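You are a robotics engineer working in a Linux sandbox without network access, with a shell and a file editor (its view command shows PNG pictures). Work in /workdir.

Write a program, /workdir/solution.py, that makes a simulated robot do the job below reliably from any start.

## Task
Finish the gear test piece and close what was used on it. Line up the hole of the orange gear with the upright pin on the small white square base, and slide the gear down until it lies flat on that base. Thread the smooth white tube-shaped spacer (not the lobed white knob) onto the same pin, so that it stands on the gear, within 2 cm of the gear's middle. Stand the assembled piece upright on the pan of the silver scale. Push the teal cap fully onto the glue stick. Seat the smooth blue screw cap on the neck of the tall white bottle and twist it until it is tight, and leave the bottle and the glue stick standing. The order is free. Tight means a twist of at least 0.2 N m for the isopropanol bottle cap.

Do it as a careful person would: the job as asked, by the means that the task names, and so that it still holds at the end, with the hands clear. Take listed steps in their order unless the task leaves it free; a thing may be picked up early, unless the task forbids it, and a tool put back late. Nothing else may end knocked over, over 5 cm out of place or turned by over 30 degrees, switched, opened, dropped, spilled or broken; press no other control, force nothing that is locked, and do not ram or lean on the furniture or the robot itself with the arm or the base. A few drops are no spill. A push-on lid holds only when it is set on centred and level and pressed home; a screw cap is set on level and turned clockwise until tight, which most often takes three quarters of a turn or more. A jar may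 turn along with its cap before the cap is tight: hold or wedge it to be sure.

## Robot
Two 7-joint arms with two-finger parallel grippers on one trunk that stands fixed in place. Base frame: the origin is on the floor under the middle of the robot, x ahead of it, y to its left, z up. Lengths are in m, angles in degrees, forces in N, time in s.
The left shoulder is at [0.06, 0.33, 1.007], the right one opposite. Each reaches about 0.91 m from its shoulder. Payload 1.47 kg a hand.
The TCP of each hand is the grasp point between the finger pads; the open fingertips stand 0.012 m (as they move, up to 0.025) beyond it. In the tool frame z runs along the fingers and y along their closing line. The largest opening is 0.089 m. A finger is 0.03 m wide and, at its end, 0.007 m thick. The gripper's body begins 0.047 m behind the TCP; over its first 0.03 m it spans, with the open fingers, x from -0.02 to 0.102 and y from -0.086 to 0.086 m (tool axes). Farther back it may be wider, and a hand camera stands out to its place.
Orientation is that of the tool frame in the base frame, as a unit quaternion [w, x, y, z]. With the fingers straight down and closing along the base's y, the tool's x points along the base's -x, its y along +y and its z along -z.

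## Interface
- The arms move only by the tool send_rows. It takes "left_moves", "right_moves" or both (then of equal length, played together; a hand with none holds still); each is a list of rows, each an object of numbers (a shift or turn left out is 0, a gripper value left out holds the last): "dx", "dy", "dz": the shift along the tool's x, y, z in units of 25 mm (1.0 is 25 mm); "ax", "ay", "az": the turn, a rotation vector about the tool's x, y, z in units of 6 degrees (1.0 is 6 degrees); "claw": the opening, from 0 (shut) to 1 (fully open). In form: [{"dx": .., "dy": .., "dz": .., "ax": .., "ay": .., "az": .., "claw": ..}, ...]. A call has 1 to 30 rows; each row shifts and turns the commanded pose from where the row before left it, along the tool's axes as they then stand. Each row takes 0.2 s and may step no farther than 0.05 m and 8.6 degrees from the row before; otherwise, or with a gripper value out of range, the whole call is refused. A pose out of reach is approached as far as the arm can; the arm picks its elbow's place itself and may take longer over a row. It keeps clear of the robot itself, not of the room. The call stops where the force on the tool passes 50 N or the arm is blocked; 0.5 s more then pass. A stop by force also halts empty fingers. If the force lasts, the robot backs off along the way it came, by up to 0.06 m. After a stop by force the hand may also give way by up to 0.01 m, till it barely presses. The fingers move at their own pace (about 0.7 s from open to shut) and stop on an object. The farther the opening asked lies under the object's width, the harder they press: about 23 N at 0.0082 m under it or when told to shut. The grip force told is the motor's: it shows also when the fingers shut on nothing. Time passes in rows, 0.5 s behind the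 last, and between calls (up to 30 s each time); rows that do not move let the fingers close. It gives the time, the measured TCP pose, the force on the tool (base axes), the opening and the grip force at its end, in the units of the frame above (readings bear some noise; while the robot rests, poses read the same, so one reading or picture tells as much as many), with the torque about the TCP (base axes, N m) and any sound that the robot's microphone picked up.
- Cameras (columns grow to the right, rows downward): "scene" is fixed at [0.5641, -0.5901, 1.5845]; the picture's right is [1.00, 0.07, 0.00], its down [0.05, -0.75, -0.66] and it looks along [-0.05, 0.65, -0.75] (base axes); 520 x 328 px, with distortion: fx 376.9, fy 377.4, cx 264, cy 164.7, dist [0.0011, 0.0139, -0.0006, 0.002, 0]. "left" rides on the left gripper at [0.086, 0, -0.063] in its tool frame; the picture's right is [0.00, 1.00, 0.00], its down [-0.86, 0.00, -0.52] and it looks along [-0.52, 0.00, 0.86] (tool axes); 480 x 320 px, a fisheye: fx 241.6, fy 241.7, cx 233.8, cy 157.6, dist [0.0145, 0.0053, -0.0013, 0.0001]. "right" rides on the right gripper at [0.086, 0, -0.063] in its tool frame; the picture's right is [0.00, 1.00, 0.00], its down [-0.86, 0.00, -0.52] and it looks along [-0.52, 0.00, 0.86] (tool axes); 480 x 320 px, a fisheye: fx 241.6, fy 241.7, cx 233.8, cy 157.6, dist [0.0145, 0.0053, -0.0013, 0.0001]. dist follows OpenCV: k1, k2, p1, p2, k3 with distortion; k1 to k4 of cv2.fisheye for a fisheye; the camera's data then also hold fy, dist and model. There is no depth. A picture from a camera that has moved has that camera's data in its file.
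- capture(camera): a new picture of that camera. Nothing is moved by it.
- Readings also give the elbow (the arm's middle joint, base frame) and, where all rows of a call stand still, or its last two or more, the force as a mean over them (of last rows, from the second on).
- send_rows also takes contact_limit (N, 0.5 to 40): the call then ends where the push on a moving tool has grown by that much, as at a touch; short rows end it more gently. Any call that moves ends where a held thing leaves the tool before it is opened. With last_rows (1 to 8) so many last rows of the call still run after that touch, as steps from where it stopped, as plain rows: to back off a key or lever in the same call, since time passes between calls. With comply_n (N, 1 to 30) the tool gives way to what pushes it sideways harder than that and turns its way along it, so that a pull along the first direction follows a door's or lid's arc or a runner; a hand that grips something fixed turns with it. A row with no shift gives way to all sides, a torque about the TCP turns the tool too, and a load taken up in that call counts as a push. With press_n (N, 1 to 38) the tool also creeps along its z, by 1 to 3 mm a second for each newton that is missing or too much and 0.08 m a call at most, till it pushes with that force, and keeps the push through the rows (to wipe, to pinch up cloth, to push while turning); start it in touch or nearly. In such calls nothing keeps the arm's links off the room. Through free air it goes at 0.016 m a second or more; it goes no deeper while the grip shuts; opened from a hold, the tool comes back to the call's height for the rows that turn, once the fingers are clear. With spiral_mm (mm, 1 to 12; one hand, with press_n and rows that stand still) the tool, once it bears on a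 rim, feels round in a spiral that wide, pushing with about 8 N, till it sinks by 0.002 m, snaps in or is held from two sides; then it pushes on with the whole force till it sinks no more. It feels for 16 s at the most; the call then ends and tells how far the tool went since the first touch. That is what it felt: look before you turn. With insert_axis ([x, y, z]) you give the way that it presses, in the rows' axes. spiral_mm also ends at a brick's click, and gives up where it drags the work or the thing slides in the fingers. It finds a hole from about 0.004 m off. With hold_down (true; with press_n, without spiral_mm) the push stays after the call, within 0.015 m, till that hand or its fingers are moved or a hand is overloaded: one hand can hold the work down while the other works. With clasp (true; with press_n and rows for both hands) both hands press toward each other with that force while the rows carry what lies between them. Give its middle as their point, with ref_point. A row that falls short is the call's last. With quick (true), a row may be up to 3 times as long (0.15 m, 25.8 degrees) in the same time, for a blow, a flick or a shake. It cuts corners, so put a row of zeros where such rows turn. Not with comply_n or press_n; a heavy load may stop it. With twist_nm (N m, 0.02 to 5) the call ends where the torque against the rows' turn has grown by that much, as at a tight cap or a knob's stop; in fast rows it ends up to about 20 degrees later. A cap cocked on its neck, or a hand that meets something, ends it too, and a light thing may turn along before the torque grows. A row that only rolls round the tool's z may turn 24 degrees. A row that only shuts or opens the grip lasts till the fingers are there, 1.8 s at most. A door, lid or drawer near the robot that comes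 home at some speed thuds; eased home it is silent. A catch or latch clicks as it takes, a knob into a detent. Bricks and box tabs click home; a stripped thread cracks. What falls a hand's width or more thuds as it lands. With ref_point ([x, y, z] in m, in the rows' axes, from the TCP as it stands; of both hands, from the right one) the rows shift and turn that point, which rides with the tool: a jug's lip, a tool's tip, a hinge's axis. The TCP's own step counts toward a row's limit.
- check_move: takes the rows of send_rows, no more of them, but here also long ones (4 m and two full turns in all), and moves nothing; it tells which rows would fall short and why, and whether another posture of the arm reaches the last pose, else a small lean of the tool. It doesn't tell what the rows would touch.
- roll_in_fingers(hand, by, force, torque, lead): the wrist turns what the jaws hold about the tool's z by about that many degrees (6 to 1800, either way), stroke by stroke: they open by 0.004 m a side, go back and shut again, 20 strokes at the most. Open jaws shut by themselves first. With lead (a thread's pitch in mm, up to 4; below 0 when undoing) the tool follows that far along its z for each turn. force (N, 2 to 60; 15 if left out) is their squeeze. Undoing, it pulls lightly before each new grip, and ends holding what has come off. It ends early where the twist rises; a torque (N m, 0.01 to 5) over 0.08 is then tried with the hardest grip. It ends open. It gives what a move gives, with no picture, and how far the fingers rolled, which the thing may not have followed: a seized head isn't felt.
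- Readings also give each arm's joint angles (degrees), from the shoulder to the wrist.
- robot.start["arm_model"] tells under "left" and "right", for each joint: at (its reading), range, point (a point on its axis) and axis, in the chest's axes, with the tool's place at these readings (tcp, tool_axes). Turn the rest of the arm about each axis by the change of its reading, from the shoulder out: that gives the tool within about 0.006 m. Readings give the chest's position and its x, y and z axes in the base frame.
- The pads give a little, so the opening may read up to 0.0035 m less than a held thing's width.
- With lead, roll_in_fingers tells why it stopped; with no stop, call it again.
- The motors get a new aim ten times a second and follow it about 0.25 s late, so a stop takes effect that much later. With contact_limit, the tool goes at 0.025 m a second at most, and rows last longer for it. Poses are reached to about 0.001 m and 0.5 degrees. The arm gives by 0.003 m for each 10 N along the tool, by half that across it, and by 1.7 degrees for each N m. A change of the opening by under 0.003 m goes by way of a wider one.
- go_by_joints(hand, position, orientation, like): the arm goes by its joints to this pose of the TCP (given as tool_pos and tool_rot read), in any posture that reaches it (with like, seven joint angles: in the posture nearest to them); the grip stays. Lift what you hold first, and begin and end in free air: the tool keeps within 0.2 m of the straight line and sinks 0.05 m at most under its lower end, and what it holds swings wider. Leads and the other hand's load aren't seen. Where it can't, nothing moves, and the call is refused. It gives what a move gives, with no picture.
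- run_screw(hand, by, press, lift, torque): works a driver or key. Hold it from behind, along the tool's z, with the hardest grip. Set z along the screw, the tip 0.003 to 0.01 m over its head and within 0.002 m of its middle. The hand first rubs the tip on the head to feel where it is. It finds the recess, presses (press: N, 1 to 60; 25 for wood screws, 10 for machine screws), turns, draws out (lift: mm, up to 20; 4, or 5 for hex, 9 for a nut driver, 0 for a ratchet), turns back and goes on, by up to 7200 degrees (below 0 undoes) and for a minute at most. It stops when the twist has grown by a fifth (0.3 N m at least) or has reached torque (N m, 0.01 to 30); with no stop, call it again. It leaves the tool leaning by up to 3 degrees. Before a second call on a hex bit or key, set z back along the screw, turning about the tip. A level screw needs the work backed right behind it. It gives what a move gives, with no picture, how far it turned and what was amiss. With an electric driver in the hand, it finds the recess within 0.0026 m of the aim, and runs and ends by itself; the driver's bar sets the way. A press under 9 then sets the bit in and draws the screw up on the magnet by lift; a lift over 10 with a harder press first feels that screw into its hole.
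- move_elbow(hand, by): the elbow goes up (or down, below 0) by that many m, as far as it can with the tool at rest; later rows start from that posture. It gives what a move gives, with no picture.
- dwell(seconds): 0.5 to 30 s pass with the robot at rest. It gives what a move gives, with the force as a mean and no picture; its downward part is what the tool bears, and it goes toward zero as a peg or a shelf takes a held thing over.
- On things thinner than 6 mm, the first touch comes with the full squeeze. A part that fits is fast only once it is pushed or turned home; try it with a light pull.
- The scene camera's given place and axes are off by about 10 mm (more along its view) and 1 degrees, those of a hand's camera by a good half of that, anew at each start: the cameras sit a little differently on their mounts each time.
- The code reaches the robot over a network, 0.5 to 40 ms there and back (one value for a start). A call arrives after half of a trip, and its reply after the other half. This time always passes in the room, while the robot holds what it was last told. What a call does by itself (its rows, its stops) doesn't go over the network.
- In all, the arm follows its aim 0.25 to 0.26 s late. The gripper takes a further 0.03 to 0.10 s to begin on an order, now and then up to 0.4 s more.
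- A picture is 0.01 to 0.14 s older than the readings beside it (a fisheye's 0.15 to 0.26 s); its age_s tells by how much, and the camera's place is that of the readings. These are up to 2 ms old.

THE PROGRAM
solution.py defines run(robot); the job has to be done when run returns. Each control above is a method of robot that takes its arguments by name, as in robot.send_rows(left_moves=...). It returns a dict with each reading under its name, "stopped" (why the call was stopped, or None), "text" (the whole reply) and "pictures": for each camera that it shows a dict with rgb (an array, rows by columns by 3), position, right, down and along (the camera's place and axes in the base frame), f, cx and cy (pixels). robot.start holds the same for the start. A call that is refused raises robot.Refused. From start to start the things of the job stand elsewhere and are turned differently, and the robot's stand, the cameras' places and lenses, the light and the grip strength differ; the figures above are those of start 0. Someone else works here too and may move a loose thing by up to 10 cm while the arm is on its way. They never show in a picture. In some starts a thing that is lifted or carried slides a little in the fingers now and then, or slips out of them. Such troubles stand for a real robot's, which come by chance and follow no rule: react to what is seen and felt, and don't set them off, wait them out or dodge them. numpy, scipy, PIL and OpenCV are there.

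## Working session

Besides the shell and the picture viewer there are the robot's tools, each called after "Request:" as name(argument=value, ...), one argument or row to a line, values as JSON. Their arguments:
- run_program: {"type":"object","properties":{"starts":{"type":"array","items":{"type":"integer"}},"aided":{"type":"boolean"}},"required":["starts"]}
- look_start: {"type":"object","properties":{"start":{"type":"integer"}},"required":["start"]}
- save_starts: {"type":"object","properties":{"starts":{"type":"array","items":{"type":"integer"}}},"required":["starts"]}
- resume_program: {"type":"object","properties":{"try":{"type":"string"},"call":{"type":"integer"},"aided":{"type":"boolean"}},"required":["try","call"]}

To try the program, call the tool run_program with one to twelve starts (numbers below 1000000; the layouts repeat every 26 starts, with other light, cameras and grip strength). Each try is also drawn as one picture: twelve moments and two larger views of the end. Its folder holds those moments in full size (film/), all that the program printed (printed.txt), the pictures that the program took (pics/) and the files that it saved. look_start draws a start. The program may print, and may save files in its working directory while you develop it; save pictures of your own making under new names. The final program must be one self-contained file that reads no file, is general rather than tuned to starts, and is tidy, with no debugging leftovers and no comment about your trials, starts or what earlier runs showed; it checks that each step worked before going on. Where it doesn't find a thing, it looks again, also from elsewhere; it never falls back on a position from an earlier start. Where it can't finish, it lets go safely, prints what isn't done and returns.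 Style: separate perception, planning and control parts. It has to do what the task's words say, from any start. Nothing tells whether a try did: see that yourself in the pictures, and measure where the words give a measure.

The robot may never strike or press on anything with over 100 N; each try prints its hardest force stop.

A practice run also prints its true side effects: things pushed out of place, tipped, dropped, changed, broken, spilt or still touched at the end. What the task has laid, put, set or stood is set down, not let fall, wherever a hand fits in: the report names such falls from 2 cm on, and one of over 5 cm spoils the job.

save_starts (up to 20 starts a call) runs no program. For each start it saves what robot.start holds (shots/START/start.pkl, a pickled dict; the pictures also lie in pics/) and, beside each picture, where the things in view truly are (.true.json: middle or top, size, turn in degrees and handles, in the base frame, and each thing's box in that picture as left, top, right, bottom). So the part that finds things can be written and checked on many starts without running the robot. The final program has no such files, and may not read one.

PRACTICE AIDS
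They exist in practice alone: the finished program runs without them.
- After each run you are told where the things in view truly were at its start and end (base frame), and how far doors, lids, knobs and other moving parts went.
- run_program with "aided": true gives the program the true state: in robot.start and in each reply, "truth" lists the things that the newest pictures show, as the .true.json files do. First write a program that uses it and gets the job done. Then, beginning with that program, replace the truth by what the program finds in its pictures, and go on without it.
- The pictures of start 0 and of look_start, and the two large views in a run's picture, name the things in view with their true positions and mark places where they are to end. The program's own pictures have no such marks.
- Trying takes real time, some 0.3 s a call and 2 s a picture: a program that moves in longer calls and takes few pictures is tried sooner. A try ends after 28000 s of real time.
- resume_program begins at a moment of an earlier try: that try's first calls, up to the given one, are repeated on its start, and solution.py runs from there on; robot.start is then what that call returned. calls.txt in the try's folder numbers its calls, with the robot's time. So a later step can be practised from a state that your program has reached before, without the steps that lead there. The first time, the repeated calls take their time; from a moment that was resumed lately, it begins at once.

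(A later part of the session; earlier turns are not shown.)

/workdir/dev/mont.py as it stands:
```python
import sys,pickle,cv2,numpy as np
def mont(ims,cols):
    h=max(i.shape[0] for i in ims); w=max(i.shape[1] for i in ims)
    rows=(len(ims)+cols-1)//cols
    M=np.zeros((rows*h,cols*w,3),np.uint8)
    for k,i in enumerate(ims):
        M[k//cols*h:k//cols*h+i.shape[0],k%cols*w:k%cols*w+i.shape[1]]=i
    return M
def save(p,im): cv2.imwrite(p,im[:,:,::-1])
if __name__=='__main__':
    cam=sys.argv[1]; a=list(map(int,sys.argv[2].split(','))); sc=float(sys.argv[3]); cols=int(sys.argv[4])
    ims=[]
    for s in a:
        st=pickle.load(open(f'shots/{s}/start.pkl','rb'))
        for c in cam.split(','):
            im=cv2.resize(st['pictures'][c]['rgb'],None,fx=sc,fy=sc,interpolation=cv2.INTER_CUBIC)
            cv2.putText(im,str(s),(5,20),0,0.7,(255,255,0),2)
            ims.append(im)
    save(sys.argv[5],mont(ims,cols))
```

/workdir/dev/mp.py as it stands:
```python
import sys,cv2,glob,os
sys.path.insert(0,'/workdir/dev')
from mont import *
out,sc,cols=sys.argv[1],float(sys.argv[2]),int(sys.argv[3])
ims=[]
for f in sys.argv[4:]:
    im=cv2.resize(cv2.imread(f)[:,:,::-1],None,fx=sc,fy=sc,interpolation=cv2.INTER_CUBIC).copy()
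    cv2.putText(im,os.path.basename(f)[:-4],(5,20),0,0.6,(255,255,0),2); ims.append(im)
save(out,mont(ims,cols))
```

Request:
run_program(
  starts=[0,7,8,5],
  aided=true,
)

```text
start 0: the program ran to its end; ended at 34 s after 32 calls; force stops 0; side effects: none; picture: runs/009_start0/film.png
truly, at the start (base frame, m): printed gear middle [0.572, 0.132, 0.768], turned 91.0 degrees; test axle foot top [0.624, -0.076, 0.767], turned -74.0 degrees; printed spacer middle [0.447, 0.176, 0.772], turned 162.0 degrees; printed test axle middle [0.624, -0.076, 0.782], turned -74.0 degrees; kitchen scale pan top [0.808, -0.1, 0.778], turned -90.0 degrees; glue stick middle [0.413, 0.102, 0.803], turned 135.0 degrees; isopropanol bottle middle [0.587, -0.285, 0.851], turned 164.0 degrees; glue stick cap middle [0.5, 0.28, 0.774], turned -90.0 degrees; isopropanol bottle cap middle [0.55, -0.2, 0.768], turned -90.0 degrees
truly, at the end (base frame, m): printed gear middle [0.572, 0.132, 0.768], turned 91.0 degrees; test axle foot top [0.624, -0.076, 0.767], turned -74.0 degrees; printed spacer middle [0.447, 0.176, 0.772], turned 162.0 degrees; printed test axle middle [0.624, -0.076, 0.782], turned -74.0 degrees; kitchen scale pan top [0.808, -0.1, 0.778], turned -90.0 degrees; glue stick middle [0.413, 0.102, 0.803], turned 135.0 degrees; isopropanol bottle middle [0.587, -0.285, 0.851], turned 164.0 degrees
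truly, parts that move: kitchen scale tare button slides from 0 (shut) to 2 (open) mm: -0 at the start, -0 to -0 on the way, -0 at the end
14  0.8555] [ 0.0016  1.     -0.0007] 0.192
9.7 None [0.4804, 0.2493, 1.0593] [0.4807, -0.2492, 1.0589] [9.8, -17.8, 11.0, 124.4, -22.0, 66.0, 78.4] [17.8, -17.4, 4.1, 124.3, -24.6, 66.6, 80.4]
  cam in tool [ 0.0863  0.0009 -0.0625] [-0.5184  0.0021  0.8552] [ 0.0016  1.0001 -0.0015] 0.243
  cam in tool [ 0.0865 -0.0008 -0.0633] [-0.5168  0.0019  0.856 ] [ 0.0022  0.9999 -0.0007] 0.196
11.6 None [0.481, 0.2197, 1.0596] [0.48, -0.2199, 1.0611] [4.8, -8.6, 9.1, 110.8, 1.3, 77.8, 113.7] [12.7, -8.7, 1.8, 110.9, 0.4, 77.8, 114.3]
  cam in tool [ 0.0857  0.0006 -0.0623] [-0.5196 -0.0001  0.8545] [-0.0006  1.     -0.0003] 0.233
  cam in tool [ 0.0859 -0.0005 -0.0636] [-0.5173 -0.0007  0.8559] [0.0005 0.9999 0.001 ] 0.21
14.8 None [0.3995, 0.3012, 1.0998] [0.4005, -0.2999, 1.0994] [16.6, -26.8, -8.9, 120.4, -3.8, 85.9, 8.5] [24.5, -27.1, -14.5, 120.0, -6.6, 86.4, 11.8]
right t 17.7 to [ 0.45 -0.2   1.2 ] err mm [-1.  -0.7  0.9] deg [-0.081  -0.081  -0.1621] F [0.1, 0.3, 1.4] w 0.0888 None [40.5, -8.1, -19.2, 86.3, -2.9, 101.3, -68.9]
right t 21.0 to [ 0.45 -0.12  1.3 ] err mm [-0.3  0.7 -0.2] deg [-0.0158  0.03   -0.3425] F [-0.7, 1.2, 0.1] w 0.0888 None [52.6, -26.5, -45.6, 123.3, 84.4, 77.9, -106.2]
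left t 23.2 to [0.45 0.15 1.25] err mm [ 1.  -0.4 -0.6] deg [ 0.2292  0.2292 -0.3438] F [-0.1, -1.0, 0.0] w 0.0887 None [22.6, 2.7, 2.4, 65.4, -0.3, 112.1, 24.6]
  cam in tool [ 0.0868  0.0004 -0.0626] [-0.5182 -0.      0.8553] [0.0005 1.     0.0003] 0.214
left t 26.2 to [0.45 0.15 1.25] err mm [ 0.2 -0.9  0. ] deg [ 0.081  -0.081  -0.1621] F [0.8, 0.2, -0.5] w 0.0887 None [20.4, 2.4, 4.8, 65.8, -0.4, 111.7, -65.1]
  cam in tool [ 0.0869  0.0004 -0.0626] [-0.519   0.0003  0.8548] [-0.0004  1.     -0.0005] 0.198
left t 27.9 to [0.45 0.15 1.25] err mm [ 0.2 -0.9  0. ] deg [ 0.081 -0.081 -0.081] F [0.0, -0.4, -0.4] w 0.0308 None [20.4, 2.4, 4.8, 65.8, -0.4, 111.8, -65.0]
  cam in tool [ 0.0869  0.0004 -0.0626] [-0.519   0.0002  0.8548] [-0.0005  1.     -0.0005] 0.214
left t 30.9 to [0.45 0.15 1.25] err mm [-0.2  0.   0. ] deg [ 0.2292 -0.1146  0.    ] F [-0.2, 0.0, 0.1] w 0.0308 None [21.4, 2.3, 3.7, 65.9, -0.4, 111.8, 24.9]
  cam in tool [ 0.0869  0.0003 -0.0627] [-0.5181 -0.0001  0.8553] [0.0005 1.     0.0006] 0.198
left t 33.8 to [0.45 0.15 1.25] err mm [0.4 0.2 1. ] deg [0.2431 0.081  0.    ] F [0.5, 0.1, -1.0] w 0.0539 None [22.4, 2.7, 2.5, 65.2, -0.3, 112.3, 114.9]
  cam in tool [ 0.0869  0.0004 -0.0626] [-0.519   0.0003  0.8548] [-0.0004  1.     -0.0005] 0.192

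start 7: the program ran to its end; ended at 15 s after 19 calls; force stops 0; side effects: none; picture: runs/009_start7/film.png
truly, at the start (base frame, m): printed gear middle [0.497, 0.416, 0.768], turned 60.0 degrees; test axle foot top [0.503, 0.179, 0.767], turned 168.0 degrees; printed spacer middle [0.601, 0.244, 0.772], turned -96.0 degrees; printed test axle middle [0.503, 0.179, 0.782], turned 168.0 degrees; kitchen scale pan top [0.808, -0.05, 0.778], turned -90.0 degrees; glue stick middle [0.416, 0.241, 0.803], turned 43.0 degrees; isopropanol bottle middle [0.519, -0.059, 0.851], turned 49.0 degrees; glue stick cap middle [0.5, 0.33, 0.774], turned -90.0 degrees; isopropanol bottle cap middle [0.55, -0.15, 0.768], turned -90.0 degrees
truly, at the end (base frame, m): printed gear middle [0.497, 0.416, 0.768], turned 60.0 degrees; test axle foot top [0.503, 0.179, 0.767], turned 168.0 degrees; printed spacer middle [0.601, 0.244, 0.772], turned -96.0 degrees; printed test axle middle [0.503, 0.179, 0.782], turned 168.0 degrees; kitchen scale pan top [0.808, -0.05, 0.778], turned -90.0 degrees; glue stick middle [0.416, 0.241, 0.803], turned 43.0 degrees; isopropanol bottle middle [0.519, -0.059, 0.851], turned 49.0 degrees; glue stick cap middle [0.5, 0.33, 0.774], turned -90.0 degrees; isopropanol bottle cap middle [0.55, -0.15, 0.768], turned -90.0 degrees; usb stick middle [0.675, 0.39, 0.764], turned -70.0 degrees; sponge middle [0.7, 0.24, 0.776]
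truly, parts that move: kitchen scale tare button slides from 0 (shut) to 2 (open) mm: -0 at the start, -0 to -0 on the way, -0 at the end
1.7 None [0.4207, 0.2005, 1.0602] [0.4199, -0.2025, 1.0614] [58.0, -22.5, -31.5, 120.2, -11.9, 79.5, -109.1] [23.7, -18.8, -3.6, 120.4, -0.9, 78.6, -119.4]
  cam in tool [ 0.086  -0.0018 -0.0621] [-0.5177  0.0005  0.8557] [-0.0007  1.     -0.001 ] 0.212
  cam in tool [ 0.0861  0.0002 -0.0637] [-0.5165 -0.0002  0.8563] [0.0007 1.     0.0005] 0.217
3.8 None [0.4999, 0.1598, 1.0603] [0.5004, -0.1571, 1.0566] [51.3, -1.5, -29.8, 103.0, -0.6, 78.6, -58.5] [19.5, -1.2, 1.9, 103.6, 0.0, 77.7, -58.8]
  cam in tool [ 0.0872 -0.0012 -0.0622] [-0.5171  0.      0.8558] [-0.0013  1.     -0.0008] 0.2
  cam in tool [ 0.0864  0.0005 -0.0638] [-0.5159  0.0004  0.8567] [ 0.0001  1.     -0.0004] 0.238
6.3 None [0.4196, 0.2206, 1.0591] [0.4199, -0.2199, 1.0612] [44.0, -22.4, -22.2, 122.2, -8.5, 78.4, 14.8] [12.2, -20.1, 4.1, 121.5, 1.3, 78.5, 5.7]
  cam in tool [ 0.0873  0.0007 -0.062 ] [-0.5177 -0.0014  0.8555] [-0.001   1.0001  0.001 ] 0.222
  cam in tool [ 0.0872  0.0001 -0.0642] [-0.5162 -0.0018  0.8565] [-0.0009  0.9999  0.0015] 0.226
7.8 None [0.4998, 0.1986, 1.0589] [0.5001, -0.2006, 1.0612] [42.0, -25.2, -21.3, 134.3, -20.0, 43.6, 21.9] [11.3, -24.1, 5.5, 135.3, -1.3, 40.7, 7.7]
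  cam in tool [ 0.0868  0.0009 -0.0617] [-0.5164 -0.0002  0.8563] [-0.0011  1.     -0.0005] 0.215
  cam in tool [ 0.0876  0.0002 -0.0633] [-0.5171 -0.0008  0.8559] [-0.001   1.      0.0005] 0.219
9.9 None [0.4802, 0.2506, 1.0605] [0.4795, -0.2491, 1.0599] [25.4, -17.9, -2.5, 124.5, -27.0, 67.4, 82.2] [-9.0, -20.2, 27.1, 124.9, -15.6, 64.1, 73.6]
  cam in tool [ 0.0857  0.0014 -0.0626] [-0.5165  0.0002  0.8562] [-0.0009  1.     -0.0007] 0.203
  cam in tool [ 0.0863 -0.0006 -0.0636] [-0.5163 -0.0014  0.8564] [-0.0017  1.      0.0007] 0.231
11.9 None [0.4796, 0.2197, 1.0598] [0.4795, -0.2198, 1.0588] [20.2, -8.6, -5.1, 111.0, -0.5, 78.0, 115.4] [-14.3, -9.8, 26.6, 111.2, 4.3, 77.9, 110.7]
  cam in tool [ 0.0851  0.0009 -0.0622] [-0.5181  0.0003  0.8553] [-0.0004  1.     -0.0005] 0.224
  cam in tool [ 0.0858 -0.0002 -0.064 ] [-0.5173 -0.0008  0.8558] [-0.0017  1.0001 -0.0001] 0.228
15.0 None [0.3995, 0.301, 1.1008] [0.4006, -0.3011, 1.1003] [32.6, -28.8, -20.4, 120.1, -9.7, 86.9, 14.8] [-2.2, -26.2, 5.3, 120.0, 2.3, 86.0, 2.7]

start 8: the program ran to its end; ended at 15 s after 19 calls; force stops 0; side effects: none; picture: runs/009_start8/film.png
truly, at the start (base frame, m): printed gear middle [0.368, 0.149, 0.768], turned -73.0 degrees; test axle foot top [0.491, 0.086, 0.767], turned -77.0 degrees; printed spacer middle [0.594, -0.053, 0.772], turned 19.0 degrees; printed test axle middle [0.491, 0.086, 0.782], turned -77.0 degrees; kitchen scale pan top [0.758, -0.1, 0.778], turned -90.0 degrees; glue stick middle [0.516, 0.366, 0.803], turned 64.0 degrees; isopropanol bottle middle [0.397, -0.188, 0.851], turned -21.0 degrees; isopropanol bottle cap middle [0.5, -0.2, 0.768], turned -90.0 degrees; glue stick cap middle [0.45, 0.28, 0.774], turned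 -90.0 degrees; kitchen scale tare button middle [0.654, -0.155, 0.779], slid to -0.0 (shut 0.0, open 0.002)
truly, at the end (base frame, m): printed gear middle [0.368, 0.149, 0.768], turned -73.0 degrees; test axle foot top [0.491, 0.086, 0.767], turned -77.0 degrees; printed spacer middle [0.594, -0.053, 0.772], turned 19.0 degrees; printed test axle middle [0.491, 0.086, 0.782], turned -77.0 degrees; kitchen scale pan top [0.758, -0.1, 0.778], turned -90.0 degrees; glue stick middle [0.516, 0.366, 0.803], turned 64.0 degrees; isopropanol bottle middle [0.397, -0.188, 0.851], turned -21.0 degrees; glue stick cap middle [0.45, 0.28, 0.774], turned -90.0 degrees; isopropanol bottle cap middle [0.5, -0.2, 0.768], turned -90.0 degrees; usb stick middle [0.625, 0.34, 0.764], turned -70.0 degrees; sponge middle [0.65, 0.19, 0.776]; printed knob middle [0.66, -0.23, 0.772], turned 12.0 degrees; kitchen scale tare button middle [0.654, -0.155, 0.779], slid to -0.0 (shut 0.0, open 0.002)
truly, parts that move: kitchen scale tare button slides from 0 (shut) to 2 (open) mm: -0 at the start, -0 to -0 on the way, -0 at the end
1.6 None [0.4203, 0.2004, 1.0596] [0.4205, -0.2014, 1.0611] [46.6, -20.5, -22.5, 120.5, -7.7, 78.6, -113.0] [38.0, -19.5, -15.4, 120.3, -5.2, 78.7, -115.5]
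  cam in tool [ 0.0868  0.0005 -0.0626] [-0.5153  0.0009  0.857 ] [ 0.0015  0.9999 -0.0003] 0.203
  cam in tool [ 0.086  -0.0007 -0.0639] [-0.5167  0.0007  0.8562] [ 0.0004  1.     -0.0006] 0.204
3.8 None [0.4999, 0.1586, 1.059] [0.4992, -0.1575, 1.0597] [40.9, -1.5, -19.2, 103.4, -0.6, 78.1, -58.0] [32.9, -1.4, -11.3, 103.2, -0.1, 78.3, -58.6]
  cam in tool [ 0.0862  0.0011 -0.0623] [-0.5172  0.0003  0.8559] [0.0007 1.     0.0001] 0.226
  cam in tool [ 0.0858  0.0001 -0.0639] [-0.5164 -0.0011  0.8563] [0.0006 1.     0.0016] 0.194
6.1 None [0.4203, 0.2231, 1.0599] [0.4198, -0.2211, 1.0576] [35.0, -21.1, -15.4, 121.9, -5.4, 78.4, 11.3] [24.5, -20.2, -6.4, 122.0, -2.2, 78.1, 9.3]
  cam in tool [ 0.0849 -0.0001 -0.0622] [-0.5182  0.0017  0.8553] [ 0.0015  0.9999 -0.001 ] 0.225
  cam in tool [ 0.0857  0.0007 -0.0641] [-0.5164  0.0002  0.8563] [ 0.0001  1.     -0.0002] 0.193
7.4 None [0.5007, 0.1974, 1.0607] [0.4999, -0.1992, 1.0621] [32.1, -23.8, -12.4, 134.3, -14.1, 42.5, 17.8] [24.6, -23.9, -6.1, 134.8, -9.6, 41.7, 14.1]
  cam in tool [ 0.0848  0.0003 -0.0629] [-0.5167  0.0005  0.8561] [0.0013 1.     0.0003] 0.227
  cam in tool [ 0.086   0.0007 -0.0639] [-0.5161 -0.0002  0.8566] [0.0003 0.9999 0.0005] 0.196
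9.6 None [0.4795, 0.2504, 1.0597] [0.4808, -0.2504, 1.0594] [15.0, -17.9, 6.6, 124.7, -24.1, 66.5, 80.1] [6.7, -18.3, 13.5, 124.8, -21.2, 65.2, 77.5]
  cam in tool [ 0.0853 -0.0012 -0.063 ] [-0.517   0.0011  0.856 ] [0.0027 1.     0.0004] 0.217
  cam in tool [ 0.0866  0.0002 -0.0639] [-0.5171  0.0009  0.856 ] [ 0.0017  1.0001 -0.0001] 0.195
11.5 None [0.4798, 0.2205, 1.0611] [0.4805, -0.2199, 1.0597] [10.0, -8.9, 4.3, 111.2, 0.6, 77.7, 114.1] [1.7, -8.8, 11.8, 111.0, 2.1, 77.8, 113.2]
  cam in tool [ 0.0863 -0.0012 -0.0621] [-0.5184  0.0002  0.8551] [0.0014 1.0001 0.0005] 0.228
  cam in tool [ 0.0868  0.     -0.0636] [-0.5181  0.0002  0.8553] [0.0014 1.     0.0005] 0.196
14.7 None [0.4001, 0.3008, 1.0985] [0.3994, -0.299, 1.0999] [21.6, -26.9, -12.8, 120.2, -5.3, 86.2, 10.4] [13.5, -26.7, -6.3, 120.4, -2.7, 85.8, 7.8]

start 5: the program ran to its end; ended at 14 s after 19 calls; force stops 0; side effects: none; picture: runs/009_start5/film.png
truly, at the start (base frame, m): printed gear middle [0.357, -0.059, 0.768], turned 46.0 degrees; test axle foot top [0.363, 0.187, 0.767], turned 150.0 degrees; printed spacer middle [0.336, 0.017, 0.772], turned 40.0 degrees; printed test axle middle [0.363, 0.187, 0.782], turned 150.0 degrees; kitchen scale pan top [0.708, -0.1, 0.778], turned -90.0 degrees; glue stick middle [0.443, 0.156, 0.803], turned -55.0 degrees; isopropanol bottle middle [0.384, -0.254, 0.851], turned -177.0 degrees; isopropanol bottle cap middle [0.45, -0.2, 0.768], turned -90.0 degrees; glue stick cap middle [0.4, 0.28, 0.774], turned -90.0 degrees; kitchen scale tare button middle [0.604, -0.155, 0.779], slid to -0.0 (shut 0.0, open 0.002); printed knob middle [0.61, -0.23, 0.772], turned 12.0 degrees; sponge middle [0.6, 0.19, 0.776]
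truly, at the end (base frame, m): printed gear middle [0.357, -0.059, 0.768], turned 46.0 degrees; test axle foot top [0.363, 0.187, 0.767], turned 150.0 degrees; printed spacer middle [0.336, 0.017, 0.772], turned 40.0 degrees; printed test axle middle [0.363, 0.187, 0.782], turned 150.0 degrees; kitchen scale pan top [0.708, -0.1, 0.778], turned -90.0 degrees; glue stick middle [0.443, 0.156, 0.803], turned -55.0 degrees; isopropanol bottle middle [0.384, -0.254, 0.851], turned -177.0 degrees; glue stick cap middle [0.4, 0.28, 0.774], turned -90.0 degrees; isopropanol bottle cap middle [0.45, -0.2, 0.768], turned -90.0 degrees; usb stick middle [0.575, 0.34, 0.764], turned -70.0 degrees; printed knob middle [0.61, -0.23, 0.772], turned 12.0 degrees; sponge middle [0.6, 0.19, 0.776]; kitchen scale tare button middle [0.604, -0.155, 0.779], slid to -0.0 (shut 0.0, open 0.002); sanding block middle [0.585, 0.52, 0.775], turned -95.0 degrees; cleaning cloth middle [0.665, -0.385, 0.763], its own corners [[0.584, -0.314, 0.761], [0.583, -0.32, 0.763], [0.588, -0.319, 0.764], [0.591, -0.316, 0.766]], 27% lying open; peeled brim middle [0.685, 0.235, 0.76], turned -162.0 degrees
truly, parts that move: kitchen scale tare button slides from 0 (shut) to 2 (open) mm: -0 at the start, -0 to -0 on the way, -0 at the end
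1.5 None [0.4208, 0.2023, 1.0597] [0.4213, -0.2007, 1.0594] [64.2, -24.4, -36.3, 120.3, -14.5, 80.0, -107.0] [46.6, -20.2, -22.5, 120.3, -7.8, 78.7, -113.1]
  cam in tool [ 0.0855  0.0013 -0.0624] [-0.5189  0.0023  0.8549] [ 0.0026  1.0001 -0.0012] 0.21
  cam in tool [ 0.0866 -0.0001 -0.064 ] [-0.5162  0.0031  0.8565] [ 0.0018  0.9999 -0.0026] 0.197
3.7 None [0.4995, 0.1574, 1.0603] [0.4986, -0.1587, 1.0608] [57.5, -1.4, -35.5, 102.8, -0.9, 78.7, -57.5] [40.7, -1.6, -19.1, 103.2, -0.6, 78.5, -58.0]
  cam in tool [ 0.0845 -0.0004 -0.062 ] [-0.5175  0.0009  0.8557] [0.003  1.     0.0007] 0.207
  cam in tool [ 0.0864 -0.0005 -0.064 ] [-0.5153  0.0013  0.8569] [ 0.0001  1.     -0.0013] 0.194
6.0 None [0.4206, 0.2212, 1.0582] [0.4197, -0.2205, 1.059] [49.1, -23.0, -26.6, 121.9, -10.1, 78.7, 15.9] [34.5, -21.1, -14.6, 122.1, -5.4, 78.1, 11.8]
  cam in tool [ 0.0861 -0.0014 -0.0623] [-0.5174 -0.0009  0.8558] [0.0025 1.     0.0024] 0.237
  cam in tool [ 0.0859 -0.0004 -0.0642] [-0.5163 -0.0012  0.8564] [0.0005 0.9999 0.0016] 0.192
7.3 None [0.4983, 0.1988, 1.0606] [0.4997, -0.1999, 1.0607] [46.0, -26.4, -24.5, 134.4, -23.1, 44.3, 24.3] [31.4, -24.3, -12.2, 134.8, -13.9, 42.2, 17.3]
  cam in tool [ 0.0853 -0.0018 -0.0623] [-0.5176 -0.0023  0.8556] [0.0017 0.9999 0.0037] 0.224
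  cam in tool [ 0.0861 -0.     -0.0638] [-0.5164 -0.0011  0.8563] [0.0004 1.0001 0.0015] 0.199
9.4 None [0.4816, 0.2501, 1.0606] [0.4825, -0.2517, 1.0597] [29.8, -17.4, -6.4, 123.7, -27.9, 68.4, 82.8] [14.5, -17.6, 6.5, 124.4, -23.5, 66.0, 79.1]
  cam in tool [ 0.0867 -0.0011 -0.062 ] [-0.5155 -0.0011  0.8569] [0.0011 1.     0.002 ] 0.221
  cam in tool [ 0.0857 -0.0001 -0.064 ] [-0.5172  0.0003  0.8559] [0.0026 1.     0.0013] 0.176
11.4 None [0.4804, 0.2208, 1.0597] [0.4783, -0.2198, 1.0602] [24.4, -9.1, -8.9, 111.4, -1.8, 77.3, 116.4] [9.7, -9.0, 4.9, 111.4, 0.2, 77.8, 114.4]
  cam in tool [ 0.0877  0.0002 -0.0619] [-0.516   0.0012  0.8566] [ 0.0014  1.     -0.0004] 0.209
  cam in tool [ 0.086   0.0004 -0.064 ] [-0.5179  0.      0.8555] [0.0023 0.9999 0.0014] 0.183
14.5 None [0.3992, 0.2998, 1.0991] [0.3992, -0.3003, 1.0999] [38.3, -29.4, -24.5, 119.8, -11.4, 87.7, 16.9] [21.3, -27.1, -12.3, 120.2, -5.2, 86.3, 10.4]
```

```bash
cd /workdir; ls runs; cut -c1-250 runs/009*/printed.txt; python3 dev/mp.py view/a.png 2 2 $(ls runs/009*/pics/*.png | tail -6);  python3 dev/mp.py view/b.png 1 4 $(ls runs/010*/pics/*t.png)
```

```text
003_start24
004_start0
005_start0
006_start0
007_start0
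008_start0
009_start0
009_start5
009_start7
009_start8
1.5 None [0.4189, 0.1998, 1.0577] [0.4205, -0.1996, 1.0595] [40.8, -20.0, -17.5, 121.1, -6.0, 78.1, -114.3] [50.7, -20.7, -25.7, 120.1, -8.9, 79.1, -112.0]
  cam in tool [ 0.0858 -0.0011 -0.0625] [-0.5172 -0.0014  0.8559] [0.0008 1.0001 0.0021] 0.232
  cam in tool [ 0.0858  0.0003 -0.0638] [-0.5165 -0.0013  0.8563] [0.0011 1.     0.0022] 0.219
3.7 None [0.5004, 0.161, 1.0611] [0.4997, -0.1598, 1.0614] [35.2, -1.4, -14.0, 103.0, -0.3, 78.6, -58.6] [44.4, -1.9, -22.7, 103.5, -1.0, 78.1, -57.7]
  cam in tool [ 0.0867 -0.0007 -0.0627] [-0.5159  0.0004  0.8567] [ 0.0001  1.     -0.0004] 0.246
  cam in tool [ 0.0864 -0.0001 -0.0634] [-0.5185  0.0028  0.8551] [ 0.0023  1.     -0.002 ] 0.199
6.1 None [0.4193, 0.2199, 1.0603] [0.4199, -0.2211, 1.0583] [29.6, -20.8, -10.4, 122.0, -3.8, 78.2, 10.3] [38.1, -21.2, -17.8, 121.9, -6.1, 78.5, 12.4]
  cam in tool [ 0.0872  0.0002 -0.0626] [-0.5175  0.0006  0.8556] [ 0.0001  1.     -0.0005] 0.226
  cam in tool [ 0.0866 -0.0002 -0.0636] [-0.5178  0.0021  0.8555] [ 0.0014  1.     -0.0016] 0.202
7.5 None [0.5006, 0.1999, 1.0607] [0.499, -0.2012, 1.0612] [26.9, -23.8, -8.2, 134.6, -11.0, 42.0, 15.0] [34.5, -24.7, -14.9, 134.7, -15.9, 42.8, 18.5]
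  cam in tool [ 0.087   0.0005 -0.062 ] [-0.5166  0.0019  0.8563] [ 0.001   1.     -0.0016] 0.239
  cam in tool [ 0.0869 -0.0003 -0.0633] [-0.5178  0.0014  0.8555] [ 0.0016  1.     -0.0007] 0.192
9.7 None [0.4804, 0.2493, 1.0593] [0.4807, -0.2492, 1.0589] [9.8, -17.8, 11.0, 124.4, -22.0, 66.0, 78.4] [17.8, -17.4, 4.1, 124.3, -24.6, 66.6, 80.4]
  cam in tool [ 0.0863  0.0009 -0.0625] [-0.5184  0.0021  0.8552] [ 0.0016  1.0001 -0.0015] 0.243
  cam in tool [ 0.0865 -0.0008 -0.0633] [-0.5168  0.0019  0.856 ] [ 0.0022  0.9999 -0.0007] 0.196
11.6 None [0.481, 0.2197, 1.0596] [0.48, -0.2199, 1.0611] [4.8, -8.6, 9.1, 110.8, 1.3, 77.8, 113.7] [12.7, -8.7, 1.8, 110.9, 0.4, 77.8, 114.3]
  cam in tool [ 0.0857  0.0006 -0.0623] [-0.5196 -0.0001  0.8545] [-0.0006  1.     -0.0003] 0.233
  cam in tool [ 0.0859 -0.0005 -0.0636] [-0.5173 -0.0007  0.8559] [0.0005 0.9999 0.001 ] 0.21
14.8 None [0.3995, 0.3012, 1.0998] [0.4005, -0.2999, 1.0994] [16.6, -26.8, -8.9, 120.4, -3.8, 85.9, 8.5] [24.5, -27.1, -14.5, 120.0, -6.6, 86.4, 11.8]
right t 17.7 to [ 0.45 -0.2   1.2 ] err mm [-1.  -0.7  0.9] deg [-0.081  -0.081  -0.1621] F [0.1, 0.3, 1.4] w 0.0888 None [40.5, -8.1, -19.2, 86.3, -2.9, 101.3, -68.9]
right t 21.0 to [ 0.45 -0.12  1.3 ] err mm [-0.3  0.7 -0.2] deg [-0.0158  0.03   -0.3425] F [-0.7, 1.2, 0.1] w 0.0888 None [52.6, -26.5, -45.6, 123.3, 84.4, 77.9, -106.2]
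left t 23.2 to [0.45 0.15 1.25] err mm [ 1.  -0.4 -0.6] deg [ 0.2292  0.2292 -0.3438] F [-0.1, -1.0, 0.0] w 0.0887 None [22.6, 2.7, 2.4, 65.4, -0.3, 112.1, 24.6]
  cam in tool [ 0.0868  0.0004 -0.0626] [-0.5182 -0.      0.8553] [0.0005 1.     0.0003] 0.214
left t 26.2 to [0.45 0.15 1.25] err mm [ 0.2 -0.9  0. ] deg [ 0.081  -0.081  -0.1621] F [0.8, 0.2, -0.5] w 0.0887 None [20.4, 2.4, 4.8, 65.8, -0.4, 111.7, -65.1]
  cam in tool [ 0.0869  0.0004 -0.0626] [-0.519   0.0003  0.8548] [-0.0004  1.     -0.0005] 0.198
left t 27.9 to [0.45 0.15 1.25] err mm [ 0.2 -0.9  0. ] deg [ 0.081 -0.081 -0.081] F [0.0, -0.4, -0.4] w 0.0308 None [20.4, 2.4, 4.8, 65.8, -0.4, 111.8, -65.0]
  cam in tool [ 0.0869  0.0004 -0.0626] [-0.519   0.0002  0.8548] [-0.0005  1.     -0.0005] 0.214
left t 30.9 to [0.45 0.15 1.25] err mm [-0.2  0.   0. ] deg [ 0.2292 -0.1146  0.    ] F [-0.2, 0.0, 0.1] w 0.0308 None [21.4, 2.3, 3.7, 65.9, -0.4, 111.8, 24.9]
  cam in tool [ 0.0869  0.0003 -0.0627] [-0.5181 -0.0001  0.8553] [0.0005 1.     0.0006] 0.198
left t 33.8 to [0.45 0.15 1.25] err mm [0.4 0.2 1. ] deg [0.2431 0.081  0.    ] F [0.5, 0.1, -1.0] w 0.0539 None [22.4, 2.7, 2.5, 65.2, -0.3, 112.3, 114.9]
  cam in tool [ 0.0869  0.0004 -0.0626] [-0.519   0.0003  0.8548] [-0.0004  1.     -0.0005] 0.192
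1.5 None [0.4208, 0.2023, 1.0597] [0.4213, -0.2007, 1.0594] [64.2, -24.4, -36.3, 120.3, -14.5, 80.0, -107.0] [46.6, -20.2, -22.5, 120.3, -7.8, 78.7, -113.1]
  cam in tool [ 0.0855  0.0013 -0.0624] [-0.5189  0.0023  0.8549] [ 0.0026  1.0001 -0.0012] 0.21
  cam in tool [ 0.0866 -0.0001 -0.064 ] [-0.5162  0.0031  0.8565] [ 0.0018  0.9999 -0.0026] 0.197
3.7 None [0.4995, 0.1574, 1.0603] [0.4986, -0.1587, 1.0608] [57.5, -1.4, -35.5, 102.8, -0.9, 78.7, -57.5] [40.7, -1.6, -19.1, 103.2, -0.6, 78.5, -58.0]
  cam in tool [ 0.0845 -0.0004 -0.062 ] [-0.5175  0.0009  0.8557] [0.003  1.     0.0007] 0.207
  cam in tool [ 0.0864 -0.0005 -0.064 ] [-0.5153  0.0013  0.8569] [ 0.0001  1.     -0.0013] 0.194
6.0 None [0.4206, 0.2212, 1.0582] [0.4197, -0.2205, 1.059] [49.1, -23.0, -26.6, 121.9, -10.1, 78.7, 15.9] [34.5, -21.1, -14.6, 122.1, -5.4, 78.1, 11.8]
  cam in tool [ 0.0861 -0.0014 -0.0623] [-0.5174 -0.0009  0.8558] [0.0025 1.     0.0024] 0.237
  cam in tool [ 0.0859 -0.0004 -0.0642] [-0.5163 -0.0012  0.8564] [0.0005 0.9999 0.0016] 0.192
7.3 None [0.4983, 0.1988, 1.0606] [0.4997, -0.1999, 1.0607] [46.0, -26.4, -24.5, 134.4, -23.1, 44.3, 24.3] [31.4, -24.3, -12.2, 134.8, -13.9, 42.2, 17.3]
  cam in tool [ 0.0853 -0.0018 -0.0623] [-0.5176 -0.0023  0.8556] [0.0017 0.9999 0.0037] 0.224
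  cam in tool [ 0.0861 -0.     -0.0638] [-0.5164 -0.0011  0.8563] [0.0004 1.0001 0.0015] 0.199
9.4 None [0.4816, 0.2501, 1.0606] [0.4825, -0.2517, 1.0597] [29.8, -17.4, -6.4, 123.7, -27.9, 68.4, 82.8] [14.5, -17.6, 6.5, 124.4, -23.5, 66.0, 79.1]
  cam in tool [ 0.0867 -0.0011 -0.062 ] [-0.5155 -0.0011  0.8569] [0.0011 1.     0.002 ] 0.221
  cam in tool [ 0.0857 -0.0001 -0.064 ] [-0.5172  0.0003  0.8559] [0.0026 1.     0.0013] 0.176
11.4 None [0.4804, 0.2208, 1.0597] [0.4783, -0.2198, 1.0602] [24.4, -9.1, -8.9, 111.4, -1.8, 77.3, 116.4] [9.7, -9.0, 4.9, 111.4, 0.2, 77.8, 114.4]
  cam in tool [ 0.0877  0.0002 -0.0619] [-0.516   0.0012  0.8566] [ 0.0014  1.     -0.0004] 0.209
  cam in tool [ 0.086   0.0004 -0.064 ] [-0.5179  0.      0.8555] [0.0023 0.9999 0.0014] 0.183
14.5 None [0.3992, 0.2998, 1.0991] [0.3992, -0.3003, 1.0999] [38.3, -29.4, -24.5, 119.8, -11.4, 87.7, 16.9] [21.3, -27.1, -12.3, 120.2, -5.2, 86.3, 10.4]
1.7 None [0.4207, 0.2005, 1.0602] [0.4199, -0.2025, 1.0614] [58.0, -22.5, -31.5, 120.2, -11.9, 79.5, -109.1] [23.7, -18.8, -3.6, 120.4, -0.9, 78.6, -119.4]
  cam in tool [ 0.086  -0.0018 -0.0621] [-0.5177  0.0005  0.8557] [-0.0007  1.     -0.001 ] 0.212
  cam in tool [ 0.0861  0.0002 -0.0637] [-0.5165 -0.0002  0.8563] [0.0007 1.     0.0005] 0.217
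3.8 None [0.4999, 0.1598, 1.0603] [0.5004, -0.1571, 1.0566] [51.3, -1.5, -29.8, 103.0, -0.6, 78.6, -58.5] [19.5, -1.2, 1.9, 103.6, 0.0, 77.7, -58.8]
  cam in tool [ 0.0872 -0.0012 -0.0622] [-0.5171  0.      0.8558] [-0.0013  1.     -0.0008] 0.2
  cam in tool [ 0.0864  0.0005 -0.0638] [-0.5159  0.0004  0.8567] [ 0.0001  1.     -0.0004] 0.238
6.3 None [0.4196, 0.2206, 1.0591] [0.4199, -0.2199, 1.0612] [44.0, -22.4, -22.2, 122.2, -8.5, 78.4, 14.8] [12.2, -20.1, 4.1, 121.5, 1.3, 78.5, 5.7]
  cam in tool [ 0.0873  0.0007 -0.062 ] [-0.5177 -0.0014  0.8555] [-0.001   1.0001  0.001 ] 0.222
  cam in tool [ 0.0872  0.0001 -0.0642] [-0.5162 -0.0018  0.8565] [-0.0009  0.9999  0.0015] 0.226
7.8 None [0.4998, 0.1986, 1.0589] [0.5001, -0.2006, 1.0612] [42.0, -25.2, -21.3, 134.3, -20.0, 43.6, 21.9] [11.3, -24.1, 5.5, 135.3, -1.3, 40.7, 7.7]
  cam in tool [ 0.0868  0.0009 -0.0617] [-0.5164 -0.0002  0.8563] [-0.0011  1.     -0.0005] 0.215
  cam in tool [ 0.0876  0.0002 -0.0633] [-0.5171 -0.0008  0.8559] [-0.001   1.      0.0005] 0.219
9.9 None [0.4802, 0.2506, 1.0605] [0.4795, -0.2491, 1.0599] [25.4, -17.9, -2.5, 124.5, -27.0, 67.4, 82.2] [-9.0, -20.2, 27.1, 124.9, -15.6, 64.1, 73.6]
  cam in tool [ 0.0857  0.0014 -0.0626] [-0.5165  0.0002  0.8562] [-0.0009  1.     -0.0007] 0.203
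  cam in tool [ 0.0863 -0.0006 -0.0636] [-0.5163 -0.0014  0.8564] [-0.0017  1.      0.0007] 0.231
11.9 None [0.4796, 0.2197, 1.0598] [0.4795, -0.2198, 1.0588] [20.2, -8.6, -5.1, 111.0, -0.5, 78.0, 115.4] [-14.3, -9.8, 26.6, 111.2, 4.3, 77.9, 110.7]
  cam in tool [ 0.0851  0.0009 -0.0622] [-0.5181  0.0003  0.8553] [-0.0004  1.     -0.0005] 0.224
  cam in tool [ 0.0858 -0.0002 -0.064 ] [-0.5173 -0.0008  0.8558] [-0.0017  1.0001 -0.0001] 0.228
15.0 None [0.3995, 0.301, 1.1008] [0.4006, -0.3011, 1.1003] [32.6, -28.8, -20.4, 120.1, -9.7, 86.9, 14.8] [-2.2, -26.2, 5.3, 120.0, 2.3, 86.0, 2.7]
1.6 None [0.4203, 0.2004, 1.0596] [0.4205, -0.2014, 1.0611] [46.6, -20.5, -22.5, 120.5, -7.7, 78.6, -113.0] [38.0, -19.5, -15.4, 120.3, -5.2, 78.7, -115.5]
  cam in tool [ 0.0868  0.0005 -0.0626] [-0.5153  0.0009  0.857 ] [ 0.0015  0.9999 -0.0003] 0.203
  cam in tool [ 0.086  -0.0007 -0.0639] [-0.5167  0.0007  0.8562] [ 0.0004  1.     -0.0006] 0.204
3.8 None [0.4999, 0.1586, 1.059] [0.4992, -0.1575, 1.0597] [40.9, -1.5, -19.2, 103.4, -0.6, 78.1, -58.0] [32.9, -1.4, -11.3, 103.2, -0.1, 78.3, -58.6]
  cam in tool [ 0.0862  0.0011 -0.0623] [-0.5172  0.0003  0.8559] [0.0007 1.     0.0001] 0.226
  cam in tool [ 0.0858  0.0001 -0.0639] [-0.5164 -0.0011  0.8563] [0.0006 1.     0.0016] 0.194
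6.1 None [0.4203, 0.2231, 1.0599] [0.4198, -0.2211, 1.0576] [35.0, -21.1, -15.4, 121.9, -5.4, 78.4, 11.3] [24.5, -20.2, -6.4, 122.0, -2.2, 78.1, 9.3]
  cam in tool [ 0.0849 -0.0001 -0.0622] [-0.5182  0.0017  0.8553] [ 0.0015  0.9999 -0.001 ] 0.225
  cam in tool [ 0.0857  0.0007 -0.0641] [-0.5164  0.0002  0.8563] [ 0.0001  1.     -0.0002] 0.193
7.4 None [0.5007, 0.1974, 1.0607] [0.4999, -0.1992, 1.0621] [32.1, -23.8, -12.4, 134.3, -14.1, 42.5, 17.8] [24.6, -23.9, -6.1, 134.8, -9.6, 41.7, 14.1]
  cam in tool [ 0.0848  0.0003 -0.0629] [-0.5167  0.0005  0.8561] [0.0013 1.     0.0003] 0.227
  cam in tool [ 0.086   0.0007 -0.0639] [-0.5161 -0.0002  0.8566] [0.0003 0.9999 0.0005] 0.196
9.6 None [0.4795, 0.2504, 1.0597] [0.4808, -0.2504, 1.0594] [15.0, -17.9, 6.6, 124.7, -24.1, 66.5, 80.1] [6.7, -18.3, 13.5, 124.8, -21.2, 65.2, 77.5]
  cam in tool [ 0.0853 -0.0012 -0.063 ] [-0.517   0.0011  0.856 ] [0.0027 1.     0.0004] 0.217
  cam in tool [ 0.0866  0.0002 -0.0639] [-0.5171  0.0009  0.856 ] [ 0.0017  1.0001 -0.0001] 0.195
11.5 None [0.4798, 0.2205, 1.0611] [0.4805, -0.2199, 1.0597] [10.0, -8.9, 4.3, 111.2, 0.6, 77.7, 114.1] [1.7, -8.8, 11.8, 111.0, 2.1, 77.8, 113.2]
  cam in tool [ 0.0863 -0.0012 -0.0621] [-0.5184  0.0002  0.8551] [0.0014 1.0001 0.0005] 0.228
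  cam in tool [ 0.0868  0.     -0.0636] [-0.5181  0.0002  0.8553] [0.0014 1.     0.0005] 0.196
14.7 None [0.4001, 0.3008, 1.0985] [0.3994, -0.299, 1.0999] [21.6, -26.9, -12.8, 120.2, -5.3, 86.2, 10.4] [13.5, -26.7, -6.3, 120.4, -2.7, 85.8, 7.8]ls: cannot access 'runs/010*/pics/*t.png': No such file or directory
Traceback (most recent call last):
  File "/workdir/dev/mp.py", line 9, in <module>
    save(out,mont(ims,cols))
             ~~~~^^^^^^^^^^
  File "/workdir/dev/mont.py", line 3, in mont
    h=max(i.shape[0] for i in ims); w=max(i.shape[1] for i in ims)
ValueError: max() iterable argument is empty
```

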